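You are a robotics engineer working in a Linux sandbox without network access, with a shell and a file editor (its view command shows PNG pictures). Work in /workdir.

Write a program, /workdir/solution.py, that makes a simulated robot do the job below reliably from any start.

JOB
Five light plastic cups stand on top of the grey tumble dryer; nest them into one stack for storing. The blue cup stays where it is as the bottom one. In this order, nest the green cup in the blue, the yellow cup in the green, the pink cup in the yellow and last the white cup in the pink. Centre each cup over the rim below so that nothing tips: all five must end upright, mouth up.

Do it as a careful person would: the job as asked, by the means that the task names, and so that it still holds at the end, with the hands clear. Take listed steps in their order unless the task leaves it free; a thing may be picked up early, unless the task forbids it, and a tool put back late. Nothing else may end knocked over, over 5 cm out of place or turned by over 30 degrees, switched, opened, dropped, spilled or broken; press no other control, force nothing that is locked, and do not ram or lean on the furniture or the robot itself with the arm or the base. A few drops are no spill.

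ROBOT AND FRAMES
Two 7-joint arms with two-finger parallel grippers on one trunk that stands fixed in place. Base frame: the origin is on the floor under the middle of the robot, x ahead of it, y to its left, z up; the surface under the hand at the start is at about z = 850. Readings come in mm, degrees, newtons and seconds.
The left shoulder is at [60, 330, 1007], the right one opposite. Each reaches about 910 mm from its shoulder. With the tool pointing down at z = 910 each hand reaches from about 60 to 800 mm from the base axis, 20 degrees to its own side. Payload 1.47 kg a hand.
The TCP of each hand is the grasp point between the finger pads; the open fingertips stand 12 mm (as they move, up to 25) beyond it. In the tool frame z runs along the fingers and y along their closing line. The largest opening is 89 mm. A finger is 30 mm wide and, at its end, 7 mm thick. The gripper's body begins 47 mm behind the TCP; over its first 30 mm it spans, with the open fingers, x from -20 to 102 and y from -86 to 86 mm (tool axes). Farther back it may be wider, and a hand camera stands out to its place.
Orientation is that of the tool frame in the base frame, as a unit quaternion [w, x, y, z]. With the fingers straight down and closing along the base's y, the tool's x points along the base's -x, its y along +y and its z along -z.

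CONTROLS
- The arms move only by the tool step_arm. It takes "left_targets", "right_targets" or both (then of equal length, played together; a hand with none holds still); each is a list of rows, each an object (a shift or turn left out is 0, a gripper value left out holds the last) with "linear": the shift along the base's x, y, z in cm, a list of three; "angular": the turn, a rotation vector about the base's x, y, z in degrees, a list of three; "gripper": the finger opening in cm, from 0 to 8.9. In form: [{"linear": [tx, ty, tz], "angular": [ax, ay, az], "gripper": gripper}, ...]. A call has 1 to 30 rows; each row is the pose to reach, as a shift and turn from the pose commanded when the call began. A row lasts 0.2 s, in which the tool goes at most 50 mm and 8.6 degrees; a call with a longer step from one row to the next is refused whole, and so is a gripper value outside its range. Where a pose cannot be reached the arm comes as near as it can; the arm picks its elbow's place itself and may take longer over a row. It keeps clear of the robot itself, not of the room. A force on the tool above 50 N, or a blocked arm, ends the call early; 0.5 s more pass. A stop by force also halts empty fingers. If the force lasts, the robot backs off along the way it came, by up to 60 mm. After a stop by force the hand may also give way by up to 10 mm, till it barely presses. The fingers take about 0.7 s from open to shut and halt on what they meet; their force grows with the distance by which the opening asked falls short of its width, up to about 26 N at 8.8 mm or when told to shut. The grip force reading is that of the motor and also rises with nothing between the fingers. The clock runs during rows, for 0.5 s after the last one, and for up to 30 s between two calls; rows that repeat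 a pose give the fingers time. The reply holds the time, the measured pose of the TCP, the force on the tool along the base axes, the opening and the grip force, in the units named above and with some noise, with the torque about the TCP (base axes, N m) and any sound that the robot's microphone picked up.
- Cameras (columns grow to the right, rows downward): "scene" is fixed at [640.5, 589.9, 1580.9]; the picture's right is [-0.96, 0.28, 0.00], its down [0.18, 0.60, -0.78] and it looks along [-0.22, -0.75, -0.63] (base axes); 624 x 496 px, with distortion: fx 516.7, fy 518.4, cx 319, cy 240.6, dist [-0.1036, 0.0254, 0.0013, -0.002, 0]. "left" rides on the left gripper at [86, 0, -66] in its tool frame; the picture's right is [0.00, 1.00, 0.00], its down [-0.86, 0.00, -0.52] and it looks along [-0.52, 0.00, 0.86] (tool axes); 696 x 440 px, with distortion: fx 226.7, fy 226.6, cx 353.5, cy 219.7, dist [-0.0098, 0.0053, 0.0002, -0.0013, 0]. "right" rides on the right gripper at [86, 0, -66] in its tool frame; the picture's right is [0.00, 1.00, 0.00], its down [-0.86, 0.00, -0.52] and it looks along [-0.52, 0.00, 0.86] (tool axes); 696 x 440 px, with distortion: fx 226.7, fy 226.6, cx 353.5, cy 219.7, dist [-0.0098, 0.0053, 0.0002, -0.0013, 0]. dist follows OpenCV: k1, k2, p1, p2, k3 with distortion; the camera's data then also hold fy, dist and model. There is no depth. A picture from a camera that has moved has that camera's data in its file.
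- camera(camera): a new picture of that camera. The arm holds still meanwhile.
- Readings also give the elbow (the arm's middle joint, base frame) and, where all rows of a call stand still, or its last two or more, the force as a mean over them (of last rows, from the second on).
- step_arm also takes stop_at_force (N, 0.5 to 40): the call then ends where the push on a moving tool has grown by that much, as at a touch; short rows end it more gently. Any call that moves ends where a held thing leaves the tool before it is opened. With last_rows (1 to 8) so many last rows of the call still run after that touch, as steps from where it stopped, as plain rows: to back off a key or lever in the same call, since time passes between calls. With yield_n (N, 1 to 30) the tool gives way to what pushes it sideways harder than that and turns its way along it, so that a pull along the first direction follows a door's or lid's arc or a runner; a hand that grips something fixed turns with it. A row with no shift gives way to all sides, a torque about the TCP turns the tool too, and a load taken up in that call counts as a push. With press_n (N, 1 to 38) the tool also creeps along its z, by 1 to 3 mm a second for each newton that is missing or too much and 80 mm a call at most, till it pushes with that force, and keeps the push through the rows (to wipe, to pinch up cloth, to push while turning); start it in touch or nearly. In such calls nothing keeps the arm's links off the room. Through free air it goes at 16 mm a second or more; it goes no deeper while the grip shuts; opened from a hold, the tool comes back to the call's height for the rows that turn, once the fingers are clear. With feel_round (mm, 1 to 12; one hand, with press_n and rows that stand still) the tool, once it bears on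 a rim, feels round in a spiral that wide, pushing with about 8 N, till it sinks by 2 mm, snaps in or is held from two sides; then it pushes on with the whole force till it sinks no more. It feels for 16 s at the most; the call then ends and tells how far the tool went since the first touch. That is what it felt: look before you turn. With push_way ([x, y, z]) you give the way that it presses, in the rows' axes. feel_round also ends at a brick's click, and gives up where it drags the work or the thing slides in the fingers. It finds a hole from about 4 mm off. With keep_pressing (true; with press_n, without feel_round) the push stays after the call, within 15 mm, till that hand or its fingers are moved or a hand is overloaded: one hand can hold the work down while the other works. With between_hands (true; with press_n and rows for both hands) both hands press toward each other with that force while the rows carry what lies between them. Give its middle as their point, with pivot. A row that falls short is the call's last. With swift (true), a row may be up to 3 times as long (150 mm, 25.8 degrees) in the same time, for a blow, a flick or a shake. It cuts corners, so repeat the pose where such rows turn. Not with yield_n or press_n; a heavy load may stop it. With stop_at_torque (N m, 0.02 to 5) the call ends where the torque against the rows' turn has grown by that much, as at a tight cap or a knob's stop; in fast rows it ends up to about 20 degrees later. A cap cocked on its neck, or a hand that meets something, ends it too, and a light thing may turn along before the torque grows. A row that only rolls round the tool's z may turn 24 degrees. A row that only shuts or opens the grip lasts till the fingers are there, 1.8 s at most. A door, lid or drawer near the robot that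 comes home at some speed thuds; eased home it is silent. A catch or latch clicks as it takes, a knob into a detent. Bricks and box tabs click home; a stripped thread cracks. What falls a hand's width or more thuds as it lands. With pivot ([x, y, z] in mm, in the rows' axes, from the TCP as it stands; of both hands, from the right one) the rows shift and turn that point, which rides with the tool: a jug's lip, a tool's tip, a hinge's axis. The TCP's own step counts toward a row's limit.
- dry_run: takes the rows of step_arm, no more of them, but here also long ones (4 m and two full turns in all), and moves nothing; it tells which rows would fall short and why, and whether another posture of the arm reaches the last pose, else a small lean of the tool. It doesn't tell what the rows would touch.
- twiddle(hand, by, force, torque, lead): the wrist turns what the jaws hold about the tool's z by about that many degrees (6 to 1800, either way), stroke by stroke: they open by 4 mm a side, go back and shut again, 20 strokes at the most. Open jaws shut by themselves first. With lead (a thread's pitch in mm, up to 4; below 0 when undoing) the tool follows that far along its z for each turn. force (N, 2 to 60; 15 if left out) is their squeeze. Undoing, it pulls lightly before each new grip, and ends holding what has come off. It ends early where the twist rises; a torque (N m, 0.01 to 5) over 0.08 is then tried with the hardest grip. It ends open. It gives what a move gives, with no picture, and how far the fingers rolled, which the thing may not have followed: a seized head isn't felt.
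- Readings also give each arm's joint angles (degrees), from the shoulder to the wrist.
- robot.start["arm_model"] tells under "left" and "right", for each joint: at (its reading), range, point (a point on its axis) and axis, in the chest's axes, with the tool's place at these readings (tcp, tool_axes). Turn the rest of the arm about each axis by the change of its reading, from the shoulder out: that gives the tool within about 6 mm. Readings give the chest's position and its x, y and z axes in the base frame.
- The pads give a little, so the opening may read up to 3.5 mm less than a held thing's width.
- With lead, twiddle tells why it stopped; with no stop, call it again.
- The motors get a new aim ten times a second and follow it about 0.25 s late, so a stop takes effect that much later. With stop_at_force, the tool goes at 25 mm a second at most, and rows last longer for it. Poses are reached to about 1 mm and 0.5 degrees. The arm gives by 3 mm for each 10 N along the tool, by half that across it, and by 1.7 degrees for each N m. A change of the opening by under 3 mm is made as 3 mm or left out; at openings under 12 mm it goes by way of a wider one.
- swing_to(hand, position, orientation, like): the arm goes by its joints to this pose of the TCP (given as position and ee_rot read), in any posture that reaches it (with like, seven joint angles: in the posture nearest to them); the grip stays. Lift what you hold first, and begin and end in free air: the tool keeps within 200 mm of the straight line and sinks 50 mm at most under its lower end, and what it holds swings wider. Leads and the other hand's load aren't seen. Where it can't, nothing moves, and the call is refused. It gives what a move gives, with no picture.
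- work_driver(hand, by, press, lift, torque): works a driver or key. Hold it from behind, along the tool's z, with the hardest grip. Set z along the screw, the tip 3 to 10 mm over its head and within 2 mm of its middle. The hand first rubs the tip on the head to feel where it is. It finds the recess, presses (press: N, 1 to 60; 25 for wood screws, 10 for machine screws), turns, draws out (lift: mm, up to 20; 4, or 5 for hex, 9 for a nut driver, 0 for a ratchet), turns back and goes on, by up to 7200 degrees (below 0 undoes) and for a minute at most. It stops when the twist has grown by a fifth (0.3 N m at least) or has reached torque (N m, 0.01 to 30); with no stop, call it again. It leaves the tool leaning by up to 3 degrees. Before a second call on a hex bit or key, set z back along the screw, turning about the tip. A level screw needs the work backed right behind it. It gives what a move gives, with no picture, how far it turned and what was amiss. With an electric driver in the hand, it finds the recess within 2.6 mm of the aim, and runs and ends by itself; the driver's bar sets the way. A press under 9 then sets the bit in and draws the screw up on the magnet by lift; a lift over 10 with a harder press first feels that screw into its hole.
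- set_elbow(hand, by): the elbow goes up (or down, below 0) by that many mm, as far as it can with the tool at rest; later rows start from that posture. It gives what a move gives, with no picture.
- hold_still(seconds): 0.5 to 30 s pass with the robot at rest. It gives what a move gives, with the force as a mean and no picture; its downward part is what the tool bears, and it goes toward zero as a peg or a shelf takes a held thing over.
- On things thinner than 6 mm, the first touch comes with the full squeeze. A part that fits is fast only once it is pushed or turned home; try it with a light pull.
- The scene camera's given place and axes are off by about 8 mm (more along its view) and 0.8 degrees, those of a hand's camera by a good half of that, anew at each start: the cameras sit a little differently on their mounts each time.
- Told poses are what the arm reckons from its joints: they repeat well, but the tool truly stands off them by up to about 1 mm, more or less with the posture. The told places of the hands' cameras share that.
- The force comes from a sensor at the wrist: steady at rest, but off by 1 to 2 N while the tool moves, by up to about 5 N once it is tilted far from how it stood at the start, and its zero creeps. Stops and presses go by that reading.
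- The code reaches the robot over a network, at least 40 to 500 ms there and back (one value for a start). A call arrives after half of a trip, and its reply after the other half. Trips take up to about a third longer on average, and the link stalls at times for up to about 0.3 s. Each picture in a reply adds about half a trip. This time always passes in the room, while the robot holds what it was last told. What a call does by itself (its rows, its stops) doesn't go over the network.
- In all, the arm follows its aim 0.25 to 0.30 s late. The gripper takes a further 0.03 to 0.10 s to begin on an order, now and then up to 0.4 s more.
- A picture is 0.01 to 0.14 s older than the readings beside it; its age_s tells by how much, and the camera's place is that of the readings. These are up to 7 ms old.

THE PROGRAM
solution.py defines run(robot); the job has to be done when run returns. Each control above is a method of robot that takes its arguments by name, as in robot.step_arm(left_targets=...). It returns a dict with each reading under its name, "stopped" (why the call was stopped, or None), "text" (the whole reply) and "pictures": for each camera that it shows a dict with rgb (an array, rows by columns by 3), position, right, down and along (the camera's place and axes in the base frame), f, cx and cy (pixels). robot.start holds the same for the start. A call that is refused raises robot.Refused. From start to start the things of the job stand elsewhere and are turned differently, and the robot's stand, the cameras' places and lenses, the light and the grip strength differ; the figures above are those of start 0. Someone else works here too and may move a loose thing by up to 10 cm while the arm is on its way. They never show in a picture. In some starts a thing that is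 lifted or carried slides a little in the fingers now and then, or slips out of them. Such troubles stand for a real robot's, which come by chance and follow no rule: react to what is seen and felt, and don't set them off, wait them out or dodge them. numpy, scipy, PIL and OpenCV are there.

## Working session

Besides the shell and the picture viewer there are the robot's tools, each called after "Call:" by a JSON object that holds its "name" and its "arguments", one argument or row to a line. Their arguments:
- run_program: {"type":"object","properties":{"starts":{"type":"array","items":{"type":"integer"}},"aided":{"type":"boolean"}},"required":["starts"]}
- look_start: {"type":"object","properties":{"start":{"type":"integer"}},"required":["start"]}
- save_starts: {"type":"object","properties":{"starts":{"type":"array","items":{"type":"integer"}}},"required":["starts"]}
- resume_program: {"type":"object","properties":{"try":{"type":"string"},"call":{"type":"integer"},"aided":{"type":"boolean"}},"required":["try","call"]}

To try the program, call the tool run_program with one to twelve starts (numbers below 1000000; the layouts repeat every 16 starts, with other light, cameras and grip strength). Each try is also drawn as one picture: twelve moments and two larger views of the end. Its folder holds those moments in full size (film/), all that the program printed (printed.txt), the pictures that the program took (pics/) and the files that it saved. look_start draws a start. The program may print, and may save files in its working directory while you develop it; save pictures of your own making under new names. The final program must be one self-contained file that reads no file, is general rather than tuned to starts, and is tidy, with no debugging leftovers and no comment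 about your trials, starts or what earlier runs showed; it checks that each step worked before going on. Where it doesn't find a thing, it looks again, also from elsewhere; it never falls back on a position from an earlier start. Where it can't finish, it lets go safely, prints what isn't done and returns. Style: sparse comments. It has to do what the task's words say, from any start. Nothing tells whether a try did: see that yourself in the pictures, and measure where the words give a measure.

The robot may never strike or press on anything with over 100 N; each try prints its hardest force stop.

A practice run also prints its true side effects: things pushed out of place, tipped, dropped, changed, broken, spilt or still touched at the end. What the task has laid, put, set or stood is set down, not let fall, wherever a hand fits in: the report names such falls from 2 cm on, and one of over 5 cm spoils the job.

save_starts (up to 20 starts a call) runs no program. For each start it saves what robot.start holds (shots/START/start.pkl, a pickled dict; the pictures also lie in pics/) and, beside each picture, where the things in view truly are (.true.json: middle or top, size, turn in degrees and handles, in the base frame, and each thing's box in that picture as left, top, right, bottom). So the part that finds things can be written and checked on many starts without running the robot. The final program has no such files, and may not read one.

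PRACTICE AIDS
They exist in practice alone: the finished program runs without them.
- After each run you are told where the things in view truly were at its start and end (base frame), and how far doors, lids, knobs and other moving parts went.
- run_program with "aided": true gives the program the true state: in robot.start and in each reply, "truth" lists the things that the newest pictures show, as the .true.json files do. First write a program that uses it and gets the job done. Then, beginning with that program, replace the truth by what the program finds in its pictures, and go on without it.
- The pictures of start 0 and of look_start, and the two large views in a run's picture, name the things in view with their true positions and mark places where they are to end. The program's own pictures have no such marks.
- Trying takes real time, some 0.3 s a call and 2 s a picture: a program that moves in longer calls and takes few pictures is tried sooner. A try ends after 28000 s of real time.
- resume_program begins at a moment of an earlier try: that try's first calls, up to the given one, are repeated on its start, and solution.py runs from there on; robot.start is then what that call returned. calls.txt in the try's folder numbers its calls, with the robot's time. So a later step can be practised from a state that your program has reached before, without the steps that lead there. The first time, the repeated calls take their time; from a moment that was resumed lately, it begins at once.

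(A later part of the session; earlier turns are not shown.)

```bash
cd /workdir && cat dev/build.sh && dev/build.sh final && wc solution.py && cat solution.py | sed -n 1,420p
```

```text
#!/bin/bash
cd /workdir
if [ "$1" = final ]; then
  cat dev/p1.py dev/p2.py dev/p3.py | grep -v -E '^\s*(log|report)\(|# dbg$' > solution.py
else
  cat dev/p1.py dev/p2.py dev/p3.py dev/dbg.py > solution.py
fi
python3 -m py_compile solution.py && rm -rf __pycache__ && wc -l solution.py
1339 solution.py
 1339  8149 66974 solution.py
"""Nest five plastic cups on the dryer top: green, yellow, pink and white into the blue one."""
from contextlib import suppress

import cv2
import numpy as np
from scipy.spatial.distance import cdist
from scipy.spatial.transform import Rotation

ORDER = ("blue", "green", "yellow", "pink", "white")
HUE = {"blue": -74.0, "green": 142.0, "yellow": 88.0, "pink": 12.0}
HANDS = ("left", "right")
UP = np.array([0.0, 0.0, 1.0])

# Lengths are in mm.
TOP_Z, TOP_SIDE = 850.0, 580.0
CUP_HEIGHT, RIM_RADIUS, LIP_RADIUS, TAPER, FILLET = 88.0, 36.35, 34.0, 0.072, 5.0
NEST_STEP, GRIP_HEIGHT, LIFT = 52.5, 74.0, 60.0
SINK = CUP_HEIGHT - NEST_STEP
PART_WEIGHT, PART_ERROR = np.array([1, 1, 0.5, 1]), np.array([1, 0.5, 0.5, 1])
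# How far a cup in each state is expected to stray between two looks: sideways, in height, in degrees.
FREEDOM = {"standing": (1, 0.05, 0.02), "lying": (5, 0.3, 10), "nested": (1, 0.2, 0.1),
           "held": (2, 2, 0.7), "unsure": (8, 8, 6)}
BLOOM = 0.2  # pixels by which a cup looks larger than it is


def unit(v):
    return v / np.maximum(np.linalg.norm(v, axis=-1, keepdims=True), 1e-9)


def dot(a, b):
    return np.einsum("...i,...i->...", a, b)


def turn(rotvec):
    rotvec = np.asarray(rotvec, float)
    return Rotation.from_rotvec(rotvec.reshape(-1, 3)).as_matrix().reshape(rotvec.shape + (3,))


def turn_between(first, second):
    step = second @ np.swapaxes(first, -1, -2)
    return Rotation.from_matrix(step.reshape(-1, 3, 3)).as_rotvec().reshape(step.shape[:-1])


def heading(degrees):
    a = np.radians(degrees)
    return np.stack([np.cos(a), np.sin(a), np.zeros_like(a)], -1)


def bearing(v):
    return np.degrees(np.arctan2(v[..., 1], v[..., 0]))


def wall_radius(height):
    return RIM_RADIUS - TAPER * (CUP_HEIGHT - height)


# ---------------------------------------------------------------- seeing

class Cup:
    def __init__(self, colour, foot, axis=UP, state="standing"):
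        self.colour = colour
        self.foot = np.array(foot, float)
        self.axis = np.array(axis, float)
        self.state = state

    def copy(self):
        return Cup(self.colour, self.foot, self.axis, self.state)

    def at(self, height):
        return self.foot + height * self.axis

    @property
    def rim(self):
        return self.at(CUP_HEIGHT)

    @property
    def waist(self):
        return self.at(GRIP_HEIGHT)

    @property
    def lean(self):
        return np.degrees(np.arccos(np.clip(self.axis[2], -1, 1)))

    def distance(self, points):
        offset = points - self.foot
        h = offset @ self.axis
        out = np.sqrt(np.maximum(dot(offset, offset) - h * h, 0)) - RIM_RADIUS
        end = np.maximum(h - CUP_HEIGHT, -h)
        return np.sqrt(np.maximum(out, 0) ** 2 + np.maximum(end, 0) ** 2) + np.minimum(np.maximum(out, end), 0)

    def hides(self, points, eye):
        start, ray = points - self.foot, eye - points
        h, rise = start @ self.axis, ray @ self.axis
        rise = np.where(np.abs(rise) < 1e-6, 1e-6, rise)
        ends = np.sort([-h / rise, (CUP_HEIGHT + 1 - h) / rise], axis=0)
        side, drift = start - h[..., None] * self.axis, ray - rise[..., None] * self.axis
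        t = np.clip(-dot(side, drift) / (dot(drift, drift) + 1e-9), np.maximum(ends[0], 0), np.minimum(ends[1], 1))
        gap = np.linalg.norm(side + t[..., None] * drift, axis=-1) - wall_radius(h + t * rise)
        return (ends[1] > 0) & (ends[0] < 1) & (gap < 2.5)


class View:
    """One picture. `mount` is the camera's lasting pose error, `drift` that of this picture alone."""

    def __init__(self, name, picture, mount, balls, radii):
        self.name, self.picture, self.mount = name, picture, mount
        self.balls, self.radii = balls, radii
        self.drift = np.zeros(6)
        self.axes = Rotation.from_matrix([picture["right"], picture["down"], picture["along"]]).as_matrix()
        self.lab = cv2.cvtColor(np.asarray(picture["rgb"], np.float32) / 255, cv2.COLOR_RGB2Lab)
        self.lab = cv2.GaussianBlur(self.lab, (0, 0), 0.6)

    @property
    def eye(self):
        return self.picture["position"] + (self.mount + self.drift)[:3] @ self.axes

    def project(self, points):
        p = self.picture
        q = (points - self.eye) @ (turn((self.mount + self.drift)[3:] @ self.axes) @ self.axes.T)
        depth = np.maximum(q[..., 2], 1.0)
        x, y = np.clip(q[..., 0] / depth, -2, 2), np.clip(q[..., 1] / depth, -2, 2)
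        k1, k2, p1, p2, k3 = p.get("dist", np.zeros(5))
        r2 = x * x + y * y
        gain = 1 + r2 * (k1 + r2 * (k2 + r2 * k3))
        u = p["cx"] + p["f"] * (x * gain + 2 * p1 * x * y + p2 * (r2 + 2 * x * x))
        v = p["cy"] + p.get("fy", p["f"]) * (y * gain + p1 * (r2 + 2 * y * y) + 2 * p2 * x * y)
        rows, columns = self.lab.shape[:2]
        return u, v, (q[..., 2] > 20) & (u > 2) & (u < columns - 3) & (v > 2) & (v < rows - 3)

    def colours(self, points):
        u, v, inside = self.project(points)
        flat = np.zeros((-(-u.size // 1024) * 1024, 2), np.float32)
        flat[:u.size, 0], flat[:u.size, 1] = u.ravel(), v.ravel()
        lab = cv2.remap(self.lab, flat.reshape(-1, 1024, 2), None, cv2.INTER_LINEAR)
        return lab.reshape(-1, 3)[:u.size].reshape(u.shape + (3,)), inside

    def pixel_size(self, points):
        offset = points - self.eye
        return np.maximum(offset @ self.axes[2], 20) / self.picture["f"]

    def sees(self, points, cups=()):
        eye = self.eye
        reach = np.linalg.norm(points - eye, axis=-1, keepdims=True)
        balls = self.balls - eye
        along = unit(points - eye) @ balls.T
        covered = (dot(balls, balls) - along ** 2 < self.radii ** 2) & (along > 0) & (along < reach)
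        seen = self.project(points)[2] & ~covered.any(-1)
        for cup in cups:
            seen &= ~cup.hides(points, eye)
        return seen


def likeness(lab, colour):
    """Rises from any background into a cup of that colour."""
    if colour == "white":
        return lab[..., 0] - 1.5 * np.hypot(lab[..., 1], lab[..., 2])
    c, s = heading(HUE[colour])[:2]
    return lab[..., 1] * c + lab[..., 2] * s - 0.7 * np.abs(lab[..., 2] * c - lab[..., 1] * s)


def has_colour(lab, colour):
    chroma = np.hypot(lab[..., 1], lab[..., 2])
    if colour == "white":
        return (chroma < 13) & (lab[..., 0] > 18)
    c, s = heading(HUE[colour])[:2]
    return (chroma > (24 if colour == "yellow" else 11)) & (lab[..., 1] * c + lab[..., 2] * s > 0.93 * chroma)


def outline(foot, axis, eye, n):
    """Points of the silhouettes of cups: points, outward normals, which ones count, and their part
    (0 rim, 1 side, 2 foot, 3 the near lip against the inside)."""
    foot, axis = foot[..., None, :], axis[..., None, :]
    eye_height = dot(eye - foot, axis)
    toward = eye - foot - eye_height[..., None] * axis + 1e-6
    far = np.linalg.norm(toward, axis=-1)
    first = unit(toward)
    second = np.cross(axis, first)
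    graze = (RIM_RADIUS + (eye_height - CUP_HEIGHT) * TAPER) / far
    ring = (np.arange(4 * n) + 0.5) * np.pi / (2 * n)
    heights = np.linspace(FILLET + 3, CUP_HEIGHT - 4, n)

    def radial(angle):
        return np.cos(angle)[..., None] * first + np.sin(angle)[..., None] * second

    def facing(point, tangent, outward):
        normal = unit(np.cross(tangent, point - eye))
        return normal * np.sign(dot(normal, outward))[..., None]

    out = radial(ring)
    rim = foot + CUP_HEIGHT * axis + RIM_RADIUS * out
    rim_normal = facing(rim, np.cross(axis, out), out + axis)
    rim_on = (np.cos(ring) > graze) != (eye_height > CUP_HEIGHT)
    lip = foot + CUP_HEIGHT * axis + LIP_RADIUS * out
    lip_normal = facing(lip, np.cross(axis, out), axis - out)
    lip_on = (np.cos(ring) > 0.3 + 0.5 * graze) & (graze < 1.05) & (eye_height > CUP_HEIGHT + 0.25 * far)

    out = radial(np.arccos(np.clip(graze, -1, 1)) * np.repeat([1, -1], n))
    heights = np.tile(heights, 2)[:, None]
    side = foot + heights * axis + wall_radius(heights) * out
    side_normal = unit(out - TAPER * axis)
    side_on = np.broadcast_to(np.abs(graze) < 0.95, side.shape[:-1])

    out = radial(ring[::2] + np.pi / (4 * n))
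    core = foot + FILLET * axis + (wall_radius(FILLET) - FILLET) * out
    foot_normal = facing(core, np.cross(axis, out), out - axis)
    foot_on = (dot(foot_normal, axis) < -2 * TAPER) & (dot(foot_normal, out) > 0)

    return (np.concatenate([rim, side, core + FILLET * foot_normal, lip], -2),
            np.concatenate([rim_normal, side_normal, foot_normal, lip_normal], -2),
            np.concatenate([rim_on, side_on, foot_on, lip_on], -1),
            np.repeat([0, 1, 2, 3], [4 * n, 2 * n, 2 * n, 4 * n]))


def edges(view, cup, cups, window):
    """For the visible outline points: point, normal, pixel size, offset of the edge (px), its weight."""
    points, normals, on, part = outline(cup.foot, cup.axis, view.eye, 16)
    on = on & view.sees(points, [other for other in cups if other.colour != cup.colour])
    if cup.state == "nested":
        on &= points[:, 2] > cup.foot[2] + SINK
    points, normals, part = points[on], normals[on], part[on]
    if len(points) < 8:
        return None
    size = np.maximum(view.pixel_size(points), 0.9)
    steps = np.arange(-window - 1.5, window + 1.51, 0.5)
    lab, inside = view.colours(points[:, None] + (size[:, None] * steps)[..., None] * normals[:, None])
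    level = np.where(part[:, None] == 3, lab[..., 0], likeness(lab, cup.colour))
    fall = level[:, :-4] - level[:, 4:]
    if cup.colour == "white":
        contrast = np.linalg.norm((lab[:, :-4] - lab[:, 4:]) * [0.6, 1.5, 1.5], axis=-1)
        fall = np.where(part[:, None] == 3, fall, np.maximum(fall, contrast))
    fall = fall * (has_colour(lab[:, :-4], cup.colour) & inside[:, :-4] & inside[:, 4:])
    steps = steps[2:-2]
    rank = np.sqrt(np.maximum(fall, 0)) * np.exp(-0.35 * (steps / window) ** 2)
    peak = (fall[:, 1:-1] >= fall[:, :-2]) & (fall[:, 1:-1] >= fall[:, 2:])
    best = 1 + np.argmax(rank[:, 1:-1] * peak, axis=1)
    before, top, after = (fall[np.arange(len(best)), best + k] for k in (-1, 0, 1))
    offset = steps[best] - BLOOM + 0.5 * np.clip(0.5 * (after - before) / np.maximum(2 * top - before - after, 1e-3), -0.5, 0.5)
    weight = np.clip((top - 2.5) / 6, 0, 1) * peak.any(axis=1)
    return points, normals, size, offset, weight, part


def support(view, cup, cups):
    """How many outline points are in sight, and how many of them lie on an edge."""
    found = edges(view, cup, cups, 3)
    if found is None:
        return 0, 0.0
    _, _, size, offset, weight, _ = found
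    return len(offset), float(np.sum(weight * (np.abs(offset) < 1.0 + 0.5 / size)))


def agreement(views, cup, cups):
    """Share of the visible outline that the pictures bear out; None if too little is in sight."""
    counts = np.array([support(view, cup, cups) for view in views])
    if counts[:, 0].sum() < 25:
        return None
    return counts[:, 1].sum() / counts[:, 0].sum()


def fit(views, cups, others=(), windows=(5, 3, 2, 2), calibrate=False):
    """Moves the cups, and if asked the camera mounts, until the outlines lie on the pictures' edges."""
    mounts = {view.name: view.mount for view in views} if calibrate else {}
    slot = {name: 6 * (len(cups) + len(views) + i) for i, name in enumerate(mounts)}
    total = 6 * (len(cups) + len(views) + len(mounts))
    before = [cup.copy() for cup in cups]
    for window in windows:
        found = [(i, j, edges(view, cup, list(cups) + list(others), window))
                 for i, cup in enumerate(cups) for j, view in enumerate(views)]
        blocks, misses, weights = [np.zeros((0, total))], [[]], [[]]
        for i, j, edge in found:
            if edge is None:
                continue
            points, normals, size, offset, weight, part = edge
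            view, block = views[j], np.zeros((len(points), total))
            block[:, 6 * i:6 * i + 6] = np.hstack([normals, np.cross(points - cups[i].waist, normals)])
            camera = -np.hstack([normals @ view.axes.T, np.cross(points - view.eye, normals) @ view.axes.T])
            block[:, 6 * (len(cups) + j):][:, :6] = camera
            if calibrate:
                block[:, slot[view.name]:][:, :6] = camera
            blocks.append(block / size[:, None])
            misses.append(offset)
            weights.append(weight * PART_WEIGHT[part] / (1 + (PART_ERROR[part] / size) ** 2))
        rows, misses, weights = np.vstack(blocks), np.concatenate(misses), np.concatenate(weights)

        spread, pull = np.ones(total), np.zeros(total)
        for i, (cup, old) in enumerate(zip(cups, before)):
            across, up, tilt = FREEDOM[cup.state]
            across = 50 if calibrate else max(across, 0.8 * np.linalg.norm(old.waist - cup.waist))
            spread[6 * i:6 * i + 6] = np.r_[across, across, up, np.radians([tilt] * 3)]
            pull[6 * i:6 * i + 6] = np.r_[old.waist - cup.waist, np.cross(cup.axis, old.axis)]
        for j, view in enumerate(views):
            k = 6 * (len(cups) + j)
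            loose = 0.4 if calibrate else 1.0
            spread[k:k + 6], pull[k:k + 6] = loose * np.repeat([0.7, 0.0015], 3), -view.drift
        for name, k in slot.items():
            spread[k:k + 6] = np.repeat([8, 0.014] if name == "scene" else [4, 0.007], 3)
            pull[k:k + 6] = -mounts[name]

        step, scale = np.zeros(total), 0.25 * window + 0.1
        for attempt in range(5):
            trust = weights / (1 + ((misses - rows @ step) / (scale if attempt else 3 * scale)) ** 2) / (1.5 * scale) ** 2
            information = rows.T @ (rows * trust[:, None]) + np.diag(spread ** -2)
            step = np.linalg.solve(information, rows.T @ (trust * misses) + pull / spread ** 2)

        for i, cup in enumerate(cups):
            waist = cup.waist + step[6 * i:6 * i + 3]
            cup.axis = turn(step[6 * i + 3:6 * i + 6]) @ cup.axis
            if cup.state == "lying":
                cup.axis = unit(unit(cup.axis * [1, 1, 0]) + TAPER * UP)
            cup.foot = cup.foot + waist - cup.waist
        for j, view in enumerate(views):
            view.drift += step[6 * (len(cups) + j):][:6]
        for name, k in slot.items():
            mounts[name] += step[k:k + 6]


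def rate(view, colour, feet, axes, cups, margin):
    """For many guessed poses: outline points in sight, and the evidence for an edge along them."""
    points, normals, on = (array[:, :32] for array in outline(feet, axes, view.eye, 4)[:3])
    gap = np.maximum(margin, 1.5 * view.pixel_size(points))[..., None] * normals
    inner, outer = view.colours(points - gap)[0], view.colours(points + gap)[0]
    fall = likeness(inner, colour) - likeness(outer, colour)
    if colour == "white":
        fall = np.maximum(fall, -0.3 * fall)
    on = on & view.sees(points, cups)
    return on.sum(-1), np.sum(on * has_colour(inner, colour) * np.clip(fall / 16, 0, 1), -1)


def guesses(views, colour, places, cups=(), fallen=False, margin=4.0, count=3):
    """The likeliest poses of a cup at rest over the given places: standing, or else on its side or mouth."""
    for cup in cups:
        if cup.state != "held":
            places = places[cup.distance(places + 40 * UP) > 20]
    likely = np.zeros(len(places), bool)
    for view in views:
        for shift in np.vstack([np.zeros(3), 22 * heading(np.arange(0, 360, 90))]):
            lab, inside = view.colours(places + shift + (35 if fallen else 60) * UP)
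            likely |= inside & has_colour(lab, colour)
    places = places[likely]
    if fallen:
        ways = np.vstack([unit(heading(np.arange(0, 360, 20)) + TAPER * UP), -UP])
        rests = np.where(ways[:, 2:] > 0, wall_radius(44), 44) * UP - 44 * ways
    else:
        ways, rests = UP[None], np.zeros((1, 3))
    feet, axes = (places[:, None] + rests).reshape(-1, 3), np.tile(ways, (len(places), 1))
    score = np.zeros(len(feet))
    for k in range(0, len(feet), 3000):
        part = slice(k, k + 3000)
        seen, evidence = np.sum([rate(view, colour, feet[part], axes[part], cups, margin) for view in views], axis=0)
        score[part] = evidence / (seen + 6)
    found = []
    while len(found) < count and len(score) and score.max() > 0.1:
        k = np.argmax(score)
        found.append(Cup(colour, feet[k], axes[k], "lying" if abs(axes[k, 2]) < 0.5 else "standing"))
        score[np.linalg.norm(feet - feet[k], axis=1) < (35 if fallen else 20)] = 0
    return found


def best_of(views, candidates, others):
    """Fits each candidate and returns the one that the pictures bear out best, with that share of its outline."""
    best, best_share = None, 0.0
    drifts = [view.drift.copy() for view in views]
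    for cup in candidates:
        fit(views, [cup], others, (8, 5, 3, 2))
        seen, borne = np.sum([support(view, cup, others) for view in views], axis=0)
        for view, drift in zip(views, drifts):
            view.drift = drift.copy()
        if borne / (seen + 12) > best_share:
            best, best_share = cup, borne / (seen + 12)
    return best, best_share


def grid(low, high, pitch):
    x, y = np.meshgrid(np.arange(low[0], high[0], pitch), np.arange(low[1], high[1], pitch), indexing="ij")
    return np.stack([x, y, np.full(x.shape, TOP_Z)], -1)


class Room:
    """The dryer top as a rectangle, with the wall and the counter that stand along two of its sides."""

    def __init__(self, views, cups):
        pitch = 5.0
        centre = np.mean([cup.foot for cup in cups], axis=0)
        places = grid(centre - 700, centre + 700, pitch)
        near = np.min([np.linalg.norm(places - cup.foot, axis=-1) for cup in cups], axis=0) < 85
        votes, counts = np.zeros((2,) + places.shape[:2])
        looks = np.zeros(places.shape[:2] + (2,))
        for view in views:
            lab, seen = view.colours(places)[0], view.sees(places, cups)
            if np.sum(seen & near) < 100:
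                continue
            light = lab[..., 0] / np.percentile(lab[seen & near][:, 0], 65)
            chroma = np.linalg.norm((lab - np.median(lab[seen & near], axis=0))[..., 1:], axis=-1)
            votes += seen * np.where((chroma < 6) & (light > 0.55) & (light < 1.25), 1, -1)
            looks += seen[..., None] * np.stack([light, chroma], -1)
            counts += seen
        grey = (votes / np.maximum(counts, 1)).astype(np.float32)
        looks /= np.maximum(counts, 1)[..., None]

        middle, best = (np.array(grey.shape) - 1) / 2, -np.inf
        boxes = [(2 * round((TOP_SIDE / 2 + extra) / pitch) + 1,) * 2 for extra in (-60, 0, 40)]
        for angle in np.arange(0, 90, 1.5):
            turned = cv2.warpAffine(grey, cv2.getRotationMatrix2D(tuple(middle[::-1]), -angle, 1), grey.shape[::-1])
            core, top, around = (cv2.boxFilter(turned, -1, box, normalize=False, borderType=cv2.BORDER_CONSTANT)
                                 for box in boxes)
            score = 2 * top - 0.7 * core - around
            if score.max() > best:
                best, self.angle = score.max(), angle
                cell = np.array(np.unravel_index(np.argmax(score), score.shape)) - middle
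                self.centre = places.mean((0, 1)) + pitch * cell @ self.ways[:2]
        self.half = np.full(4, TOP_SIDE / 2)
        self.sharpen(views, cups)

        def beyond(k):
            strip = self.side(k, np.linspace(40, 130, 8)[:, None]) - places[0, 0]
            i, j = np.round(strip[..., :2] / pitch).astype(int).clip(0, min(grey.shape) - 1).reshape(-1, 2).T
            known = counts[i, j] > 0
            return np.median(looks[i, j][known], axis=0) if known.any() else np.array([1.0, 15.0])

        # The wall is pale, the wooden counter on the next side is coloured, and the robot stands behind neither.
        light, chroma = np.array([beyond(k) for k in range(4)]).T
```

```bash
cd /workdir && sed -n 420,880p solution.py
```

```text
        light, chroma = np.array([beyond(k) for k in range(4)]).T
        behind = np.array([100.0 * (self.past(np.zeros(3), k) > 0) for k in range(4)])
        self.wall = int(np.argmax(20 * light - 0.5 * chroma - behind + np.roll(chroma - behind, -1)))
        self.counter = (self.wall + 1) % 4

    @property
    def ways(self):
        return heading(self.angle + 90.0 * np.arange(4))

    def side(self, k, outside):
        along = np.linspace(-0.45, 0.45, 40)[:, None] * TOP_SIDE * self.ways[(k + 1) % 4]
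        return self.centre + along + (self.half[k] + np.asarray(outside))[..., None] * self.ways[k]

    def sharpen(self, views, cups):
        for window in (36, 18, 12):
            steps, rows, misses = np.arange(-window - 3, window + 3.1), [], []
            for k in range(4):
                for view in views:
                    points = self.side(k, steps[:, None])
                    lab = view.colours(points)[0]
                    change = np.linalg.norm((lab[6:] - lab[:-6]) * [1, 2, 2], axis=-1)
                    first = np.argmax(change > 0.5 * change.max(0), axis=0)
                    good = view.sees(points[[0, -1]], cups).all(0) & (change.max(0) > 8) & (first > 0)
                    lever = np.cross(points[0] - self.centre, self.ways[k])[:, 2:] / 300
                    rows.append(np.hstack([np.tile(np.eye(4)[k], (len(lever), 1)), lever])[good])
                    misses.append(steps[first + 6][good])
            rows, misses, step = np.vstack(rows), np.concatenate(misses), np.zeros(5)
            for _ in range(6):
                trust = 1 / (1 + ((misses - rows @ step) / (window / 3)) ** 2)
                step = np.linalg.solve(rows.T @ (rows * trust[:, None]) + np.eye(5), rows.T @ (trust * misses))
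            self.half += step[:4]
            self.angle += np.degrees(step[4] / 300)

    def past(self, points, k):
        """How far points lie beyond side k of the top."""
        return (points - self.centre) @ self.ways[k % 4] - self.half[k % 4]

    def inside(self, points):
        return -np.max([self.past(points, k) for k in range(4)], axis=0)

    def places(self, pitch, onto_counter=0):
        places = grid(self.centre - 550, self.centre + 550, pitch).reshape(-1, 3)
        return places[np.maximum(self.inside(places), self.inside(places - onto_counter * self.ways[self.counter])) > 0]

    def distance(self, points):
        """To the wall with its door frame, to what hangs on the wall, and to the things on the counter."""
        def corner(*gaps):
            return np.linalg.norm(np.maximum(gaps, 0), axis=0) + np.minimum(np.max(gaps, axis=0), 0)

        to_wall, past_end = -self.past(points, self.wall), self.past(points, self.counter + 2)
        wall = corner(to_wall, past_end - 100)
        hung = corner(to_wall - 90, past_end + 40, 1400 - points[..., 2])
        things = corner(65 - self.past(points, self.counter), self.past(points, self.wall + 2) + 40)
        return np.min([wall, hung, things], axis=0)

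# ---------------------------------------------------------------- arms

def mirrored(balls):
    return [[x, side * y, z, r] for x, y, z, r in balls for side in ((1, -1) if y else (1,))]


# Balls (x, y, z, radius) that cover the open hand, in the tool frame.
FINGER_BALLS = mirrored([[8, 49, 7, 9], [-8, 49, 7, 9], [8, 51, -10, 10], [-8, 51, -10, 10], [0, 53, -28, 17],
                         [0, 66, -47, 14], [0, 76, -65, 12], [0, 62, -76, 12]])
PALM_BALLS = mirrored([[3, 32, -68, 27], [3, 0, -68, 27], [0, 20, -105, 37], [0, 15, -138, 39], [0, 0, -170, 44],
                       [-44, 0, -92, 20], [-44, 0, -110, 20]])
CAMERA_BALLS = [[95, 0, -81, 22], [62, 0, -103, 13]]
HAND_BALLS = np.array(FINGER_BALLS + PALM_BALLS + CAMERA_BALLS, float)
WIDE_OPEN, NARROW = 89.0, 30.0
NARROWING = np.zeros((len(HAND_BALLS), 3))
NARROWING[:len(FINGER_BALLS)] = [[0, np.sign(ball[1]) * (NARROW - WIDE_OPEN) / 2, 12.5] for ball in FINGER_BALLS]
LINK_RADII = np.array([58, 58, 56, 54, 52, 54, 50, 50, 48, 48, 46, 44, 42, 42, 44, 46, 45, 43, 43], float)
RADII = np.r_[LINK_RADII, HAND_BALLS[:, 3]]
LOAD_HEIGHTS, LOAD_RADII = np.array([[24.0], [62.0]]), np.array([39.0, 45.0])
RANDOM = np.random.default_rng(0)


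def tool_axes(pose):
    """A pose is x, y, z, azimuth, tilt, roll. Untilted, the fingers point down, the camera toward the azimuth."""
    angles = pose.reshape(-1, 6)[:, [3, 5, 4]] * [1, 1, -1]
    axes = Rotation.from_euler("ZXY", angles, degrees=True).as_matrix() * [1, -1, -1]
    return axes.reshape(pose.shape[:-1] + (3, 3))


def pose_of(position, axes, near):
    azimuth, roll, tilt = Rotation.from_matrix(axes * [1, -1, -1]).as_euler("ZXY", degrees=True) * [1, 1, -1]
    return np.r_[position, near + (azimuth - near + 180) % 360 - 180, tilt, roll]


def shifted(pose, up=0.0, back=0.0):
    """Moved within the plane that parts the fingers."""
    forward, closing = heading(pose[..., 3]), tool_axes(pose)[..., 1]
    pose = pose.copy()
    pose[..., :3] += np.asarray(up)[..., None] * np.cross(closing, forward) - np.asarray(back)[..., None] * forward
    return pose


def steps_between(start, goal, mm, degrees):
    way = goal - start
    return np.maximum(np.linalg.norm(way[..., :3], axis=-1) / mm, np.linalg.norm(way[..., 3:], axis=-1) / degrees)


class Arm:
    """Kinematics of one arm, for many postures at once (radians)."""

    def __init__(self, model, reading):
        chest, origin = np.array(reading["chest axes"], float), np.array(reading["chest position"], float)
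        self.points = np.array(model["point"]) @ chest + origin
        self.axes = unit(np.array(model["axis"]) @ chest)
        self.tcp = np.array(model["tcp"]) @ chest + origin
        self.tool = Rotation.from_matrix((np.array(model["tool_axes"]) @ chest).T).as_matrix()
        self.zero = np.radians(model["at"])
        self.low, self.high = np.radians(model["range"]).T
        self.shoulder = self.points[0]
        self.span = np.linalg.norm(self.points[[3, 4]] - self.points[[0, 3]], axis=1).sum() - 3
        self.outward = np.sign(self.shoulder[1])

    def frames(self, q):
        turns = turn((q - self.zero)[..., None] * self.axes)
        rotation, shift = np.tile(np.eye(3), (len(q), 1, 1)), np.zeros((len(q), 3))
        points, axes = np.empty((len(q), 7, 3)), np.empty((len(q), 7, 3))
        for i in range(7):
            points[:, i], axes[:, i] = rotation @ self.points[i] + shift, rotation @ self.axes[i]
            rotation = rotation @ turns[:, i]
            shift = points[:, i] - rotation @ self.points[i]
        return points, axes, rotation @ self.tcp + shift, rotation @ self.tool

    @staticmethod
    def columns(frames):
        points, axes, tcp, _ = frames
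        return np.concatenate([np.cross(axes, tcp[:, None] - points), 300 * axes], -1)

    def reach(self, q, position, rotation):
        """The least joint motion to nearby poses, as the controller makes it, and what is left of the way."""
        for last in (False, False, True):
            frames = self.frames(q)
            error = np.hstack([position - frames[2], 300 * turn_between(frames[3], rotation)])
            if last:
                return q, frames, np.linalg.norm(error, axis=1)
            columns = self.columns(frames)
            gram = np.swapaxes(columns, 1, 2) @ columns + 25 * np.eye(6)
            change = (columns @ np.linalg.solve(gram, error[..., None]))[..., 0]
            q = q + change / np.maximum(1, np.abs(change).max(1, keepdims=True) / 0.4)

    def swivel(self, q, amount):
        """Postures that leave the tool in place and swing the elbow inward, by that much joint travel."""
        frames = points, axes, tcp, tool = self.frames(q)
        idle = np.linalg.svd(self.columns(frames))[0][..., 6]
        elbow = np.sum(idle[:, :3, None] * np.cross(axes[:, :3], points[:, 3:4] - points[:, :3]), axis=1)
        inward = self.outward * np.cross(points[:, 4] - points[:, 0], points[:, 3] - points[:, 0])
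        return self.reach(q + idle * (np.sign(dot(elbow, inward)) * amount)[:, None], tcp, tool)[0]

    def balls(self, frames, narrow=False):
        points, axes, tcp, tool = frames
        shoulder, upper, elbow, wrist, flange = (points[:, i] for i in (0, 2, 3, 4, 6))
        up = unit(upper - shoulder)
        fore = axes[:, 4] * np.sign(dot(axes[:, 4], wrist - elbow))[:, None]
        knee = wrist - fore * dot(wrist - elbow, fore)[:, None]
        back = -tool[:, :, 2]
        heel = flange + back * dot(wrist - flange, back)[:, None]
        a2, a4, a6 = (self.outward * axes[:, i] for i in (1, 3, 5))
        links = [shoulder, shoulder - 95 * a2, shoulder - 85 * a2 + 95 * up, shoulder + 160 * up, shoulder + 230 * up,
                 elbow, elbow + 72 * a4, elbow + 75 * a4 + 50 * fore, (elbow + knee) / 2 + 42 * a4 + 65 * fore,
                 knee + 85 * fore, knee + 135 * fore, knee + 185 * fore, wrist - 110 * fore + 32 * a6,
                 wrist - 55 * fore + 60 * a6, wrist + 62 * a6, wrist, heel, (heel + flange) / 2,
                 (wrist + heel) / 2 - 15 * back]
        hand = tcp[:, None] + (HAND_BALLS[:, :3] + narrow * NARROWING) @ np.swapaxes(tool, 1, 2)
        return np.concatenate([np.stack(links, 1), hand], 1)


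class Rehearsal:
    """Plays many variants of a motion on the arm's model. `risk` prices the nearness of obstacles and
    limits, `effort` the joint travel, and `margin` is the smallest gap met."""

    WANTED = np.array([45, 30, 32, 70, 30, 25, 25, 30])

    def __init__(self, hand, other, room, count):
        self.arm, self.room, self.other = hand.arm, room, other.balls
        self.q, self.pose = np.tile(hand.q, (count, 1)), np.tile(hand.pose, (count, 1))
        self.risk, self.effort, self.margin = np.zeros(count), np.zeros(count), np.full(count, np.inf)
        self.path, self.narrow = [], False

    @property
    def cost(self):
        return self.risk + 0.4 * self.effort

    def gaps(self, q, frames, miss, cups, load):
        points, _, tcp, tool = frames
        balls, radii = self.arm.balls(frames, self.narrow), RADII
        if load is not None:
            balls = np.concatenate([balls, tcp[:, None] + load @ np.swapaxes(tool, 1, 2)], 1)
            radii = np.r_[radii, LOAD_RADII]
        moving, moving_radii = balls[:, 3:], radii[3:]
        to_cups = np.min([cup.distance(moving) for cup in cups] + [np.full(moving.shape[:2], 500)], axis=0)
        to_other = (cdist(moving.reshape(-1, 3), self.other) - RADII).min(1).reshape(len(q), -1)
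        to_self = np.linalg.norm(balls[:, len(LINK_RADII):, None] - balls[:, None, [0, 3, 5]], axis=-1).min(2) - 56
        leeway = np.where(moving_radii < 18, 2.0, 1.0)  # the fingers may pass nearer than the bulky parts
        return np.stack([(self.room.distance(balls) - radii).min(1),
                         ((moving[..., 2] - TOP_Z - moving_radii) * leeway).min(1),
                         ((to_cups - moving_radii) * leeway).min(1),
                         (to_other - moving_radii).min(1),
                         (to_self - radii[len(LINK_RADII):]).min(1),
                         self.arm.span - np.linalg.norm(points[:, 4] - points[:, 0], axis=1),
                         np.degrees(np.minimum(q - self.arm.low, self.arm.high - q)).min(1),
                         40 - 10 * miss], 1)

    def record(self, postures, cups, load=None):
        gaps = np.array([self.gaps(q, frames, miss, cups, load) for q, frames, miss in postures])
        lack = (np.maximum(self.WANTED - gaps, 0) / 10) ** 2
        self.risk += np.sum(lack.max(0) + lack.mean(0), axis=1) + 10 * np.maximum(-gaps.min((0, 2)), 0)
        self.margin = np.minimum(self.margin, gaps.min((0, 2)))
        for q, _, _ in postures:
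            self.effort += np.linalg.norm(q - self.q, axis=1)
            self.q = q

    def exposure(self, start, end):
        """A cup is best carried no higher than it must be, and well within the top's edges."""
        way = np.linspace(start, end, 5)
        height = np.maximum(way[..., 2] - TOP_Z - GRIP_HEIGHT - LIFT, 0) / 100
        brink = np.maximum(140 - self.room.inside(way), 0) / 100
        return np.linalg.norm(end - start, axis=1) / 100 * np.mean(0.8 * height + brink ** 2 * (0.5 + height), axis=0)

    def swivel(self, amount, cups):
        q, postures, count = self.q, [], 1 + int(np.abs(amount).max() / 0.25)
        for _ in range(count):
            q = self.arm.swivel(q, amount / count)
            postures.append((q, self.arm.frames(q), np.zeros(len(q))))
        self.record(postures, cups)

    def go(self, goal, cups, load=None):
        goal = goal + np.zeros_like(self.pose)
        q, postures, count = self.q, [], 1 + int(steps_between(self.pose, goal, 45, 12).max())
        for share in np.arange(1, count + 1) / count:
            pose = self.pose + share * (goal - self.pose)
            postures.append(self.arm.reach(q, pose[:, :3], tool_axes(pose)))
            q = postures[-1][0]
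        self.record(postures, cups, load)
        if load is not None:
            self.risk += self.exposure(self.pose[:, :3], goal[:, :3])
        self.pose = goal
        self.path.append(goal)

    def go_round(self, goal, share, shift, cups, load=None):
        """To the goal by way of a point that share along the line and shifted from it."""
        via = self.pose + share * (goal - self.pose)
        via[:, :shift.shape[1]] += shift
        if load is None:
            via[:, 2] = np.maximum(self.pose[:, 2], goal[..., 2]) + shift[:, 2]
        else:
            via[:, 2] = self.pose[:, 2] + np.abs(shift[:, 2])
        self.effort += np.linalg.norm(shift, axis=1) / 150
        self.go(via, cups, load)
        self.go(goal, cups, load)


def search(play, mean, spread, count=90, rounds=5):
    """Cross-entropy search for the numbers whose rehearsal costs least. Returns them with that rehearsal."""
    best = mean = np.array(mean, float)
    spread = np.array(spread, float)
    for _ in range(rounds):
        trials = mean + spread * RANDOM.normal(size=(count, len(mean)))
        trials[0], trials[1] = best, mean
        rehearsal = play(trials)
        elite = trials[np.argsort(rehearsal.cost)[:count // 8]]
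        best, mean, spread = elite[0], elite.mean(0), 0.3 * spread + 0.7 * elite.std(0)
    return best, play(best[None])


# ---------------------------------------------------------------- moving

PARK = np.array([400.0, 270.0, 1290.0, -25.0, 58.0, 0.0])
HANDY = np.array([480.0, 0.0, TOP_Z])  # both hands reach this place with ease
SQUEEZE = 3.5
LYING = 90 - np.degrees(TAPER)
DETOUR = {"nest": 0, "stand": 12, "lay": 40, "drag": 55}  # the cost of having to go for a cup again


class Setback(Exception):
    """A step did not work."""


class Failure(Exception):
    """The job cannot be finished."""


class Hand:
    """One hand: its commanded pose, its readings and the cup that it holds."""

    def __init__(self, robot, name):
        self.robot, self.name, self.cup, self.opening = robot, name, None, WIDE_OPEN
        self.arm = Arm(robot.start["arm_model"][name], robot.start)
        self.read(robot.start)
        azimuth = self.arm.outward * np.degrees(self.q[6]) + bearing(self.position - self.arm.shoulder)
        self.pose = pose_of(self.position, self.axes, azimuth)
        self.parked = False

    def read(self, reply):
        self.position = np.array(reply[self.name + "_position"], float)
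        self.axes = Rotation.from_quat(np.roll(reply[self.name + "_ee_rot"], -1)).as_matrix()
        self.q = np.radians(reply[self.name + "_joint angles"])
        self.width = reply[self.name + "_grip_width"]
        self.balls = self.arm.balls(self.arm.frames(self.q[None]))[0]
        if self.cup:
            self.cup.foot, self.cup.axis = self.position + self.axes @ self.cup_foot, self.axes @ self.cup_axis

    def hold(self, cup):
        self.cup, cup.state = cup, "held"
        self.cup_foot, self.cup_axis = (cup.foot - self.position) @ self.axes, cup.axis @ self.axes

    def follow(self, reply, pose):
        self.read(reply)
        measured = pose_of(self.position, self.axes, pose[3])
        self.pose = measured if reply["stopped"] or steps_between(pose, measured, 3, 1.5) > 1 else pose.copy()
        self.parked = False
        return reply["stopped"]

    def play(self, poses, opening=None, **options):
        turns = np.degrees(turn_between(tool_axes(self.pose), tool_axes(poses)))
        rows = [{"linear": ((pose - self.pose)[:3] / 10).tolist(), "angular": angular.tolist()}
                for pose, angular in zip(poses, turns)]
        if opening is not None:
            rows = [dict(row, gripper=opening / 10) for row in rows]
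        return self.follow(self.robot.step_arm(**{self.name + "_targets": rows}, **options), poses[-1])

    def move(self, *goals):
        for goal in goals:
            for _ in range(5):
                steps = steps_between(self.pose, goal, 20 if self.cup else 28, 5)
                if steps < 0.005:
                    break
                share = np.linspace(0, 1, int(min(steps, 27)) + 4)[1:, None]
                poses = self.pose + share ** 2 * (3 - 2 * share) * min(1, 27 / steps) * (goal - self.pose)
                stopped = self.play(poses)
                if stopped or steps_between(self.pose, poses[-1], 10, 4) > 1:
                    raise Setback(f"the {self.name} hand was held up: {stopped or 'it fell short'}")
            else:
                raise Setback(f"the {self.name} hand fell short of its goal")

    def feel(self, goal, force, pitch):
        """Creeps to the goal. Returns why it was stopped, if it was."""
        count = min(30, 1 + int(steps_between(self.pose, goal, pitch, 1)))
        return self.play(np.linspace(self.pose, goal, count + 1)[1:], stop_at_force=force)

    def grip(self, opening):
        self.opening = opening
        self.play(np.tile(self.pose, (4, 1)), opening)

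    def swivel(self, amount):
        hops = int(np.ceil(abs(amount) / 0.25))
        for _ in range(hops):
            like = np.degrees(self.arm.swivel(self.q[None], np.array([amount / hops]))[0])
            orientation = np.roll(Rotation.from_matrix(tool_axes(self.pose)).as_quat(), 1)
            reply = self.robot.swing_to(hand=self.name, position=self.pose[:3].tolist(),
                                        orientation=orientation.tolist(), like=like.tolist())
            if self.follow(reply, self.pose):
                raise Setback(f"the {self.name} elbow was stopped: {reply['stopped']}")

    @property
    def gripping(self):
        return self.opening + 0.8 < self.width < 2 * RIM_RADIUS + 5

    def bringing(self, target, lean=0.0):
        return carrying(self.cup_foot, self.cup_axis, self.pose[3], target, lean)


def grasping(cup, angles, height, shallow):
    """The poses with these angles that put the pads on the cup, as near that height as the palm allows."""
    pose = np.concatenate([np.zeros_like(angles), angles], -1)
    fingers = tool_axes(pose)[..., 2]
    slope = fingers @ cup.axis
    depth = (42 - RIM_RADIUS * np.sqrt(1 - np.minimum(slope ** 2, 1))) / np.maximum(np.abs(slope), 0.01)
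    height = np.where(slope > 0, np.minimum(height, depth), np.maximum(height, CUP_HEIGHT - depth))
    pose[..., :3] = cup.at(np.clip(height, 10, CUP_HEIGHT - 6)[..., None]) - 6 * shallow * fingers
    return pose


def pressing(cup, angles):
    """The poses with these angles that rest the narrowed fingertips on the back of a lying cup."""
    pose = np.concatenate([np.zeros_like(angles), angles], -1)
    fingers = tool_axes(pose)[..., 2]
    slope = (fingers @ cup.axis)[..., None]
    pose[..., :3] = cup.at(46) - (30 + 15 * np.abs(slope)) * unit(fingers - slope * cup.axis) - 24.5 * fingers
    return pose


def carrying(cup_foot, cup_axis, azimuth, target, lean=0.0):
    """The poses at these azimuths that bring a held cup's foot to the target, its mouth leaning forward so far."""
    pose = np.zeros(np.shape(azimuth) + (6,))
    pose[..., 3] = azimuth
    pose[..., 4] = np.degrees(np.arctan2(cup_axis[..., 0], -cup_axis[..., 2])) - lean
    pose[..., 5] = -np.degrees(np.arcsin(cup_axis[..., 1]))
    pose[..., :3] = target - (tool_axes(pose) @ cup_foot[..., None])[..., 0]
    return pose


def withdrawal(pose):
    return shifted(pose, LIFT), shifted(pose, LIFT + 20, 0.5 * pose[..., 4])


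def worthwhile(swivel):
    return np.where(np.abs(swivel) < 0.15, 0.0, swivel)


# ---------------------------------------------------------------- the job

class Job:
    def __init__(self, robot):
        self.robot = robot
        self.hands = [Hand(robot, name) for name in HANDS]
        self.mounts = {name: np.zeros(6) for name in HANDS + ("scene",)}
        self.cups = {}
        self.height, self.attempts, self.trim = 1, 0, np.zeros(3)
        self.room, self.home, self.surveyed = None, HANDY, False

    @property
    def stack(self):
        return [self.cups[colour] for colour in ORDER[:self.height] if colour in self.cups]

    def all_but(self, *colours):
        return [cup for cup in self.cups.values() if cup.colour not in colours]

    # ---- looking

    def view(self, name, picture):
        balls, radii = np.vstack([hand.balls for hand in self.hands]), np.tile(RADII, 2)
        apart = np.linalg.norm(balls - picture["position"], axis=1) > radii + 8
        return View(name, picture, self.mounts[name], balls[apart], radii[apart])

    def look(self, *names):
        return [self.view(name, self.robot.camera(camera=name)["pictures"][name]) for name in names or self.mounts]

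    def find(self, views, colour):
        """Searches the whole top for a cup, at the stack's height if it is the stack's uppermost."""
        places = self.room.places(5)
        if self.height > 1 and colour == ORDER[self.height - 1]:
            others = self.all_but(*ORDER[:self.height])
            found = guesses(views, colour, places + (self.cups[colour].foot[2] - TOP_Z) * UP, others)
            cup, share = best_of(views, [Cup(colour, guess.foot, UP, "nested") for guess in found], others)
        else:
            others = self.all_but(colour)
            found = guesses(views, colour, places, others)
            found += [Cup(colour, other.at(NEST_STEP), UP, "unsure") for other in others
                      if self.surveyed and other.lean < 8 and other not in self.stack[:-1] and other.state != "held"]
            cup, share = best_of(views, found, others)
            if share < 0.8 and self.surveyed:
                found += guesses(views, colour, self.room.places(8, 120), others, fallen=True, margin=5, count=6)
                cup, share = best_of(views, found, others)
        if share > 0.55:
            self.cups[colour] = cup
        return share > 0.55

    def follow_slip(self, views, cup):
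        others, trial = self.all_but(cup.colour), Cup(cup.colour, cup.foot, cup.axis, "unsure")
        fit(views, [trial], others, (24, 14, 8, 4, 2))
        tipped = len(views) > 1 and np.degrees(np.linalg.norm(trial.axis - cup.axis)) > 2
        if tipped or np.linalg.norm(trial.rim - cup.rim) > 3:
            best, _ = best_of(views, [cup.copy(), trial], others)
            if best is trial:
                cup.foot, cup.axis = trial.foot, trial.axis

    def observe(self, views):
```

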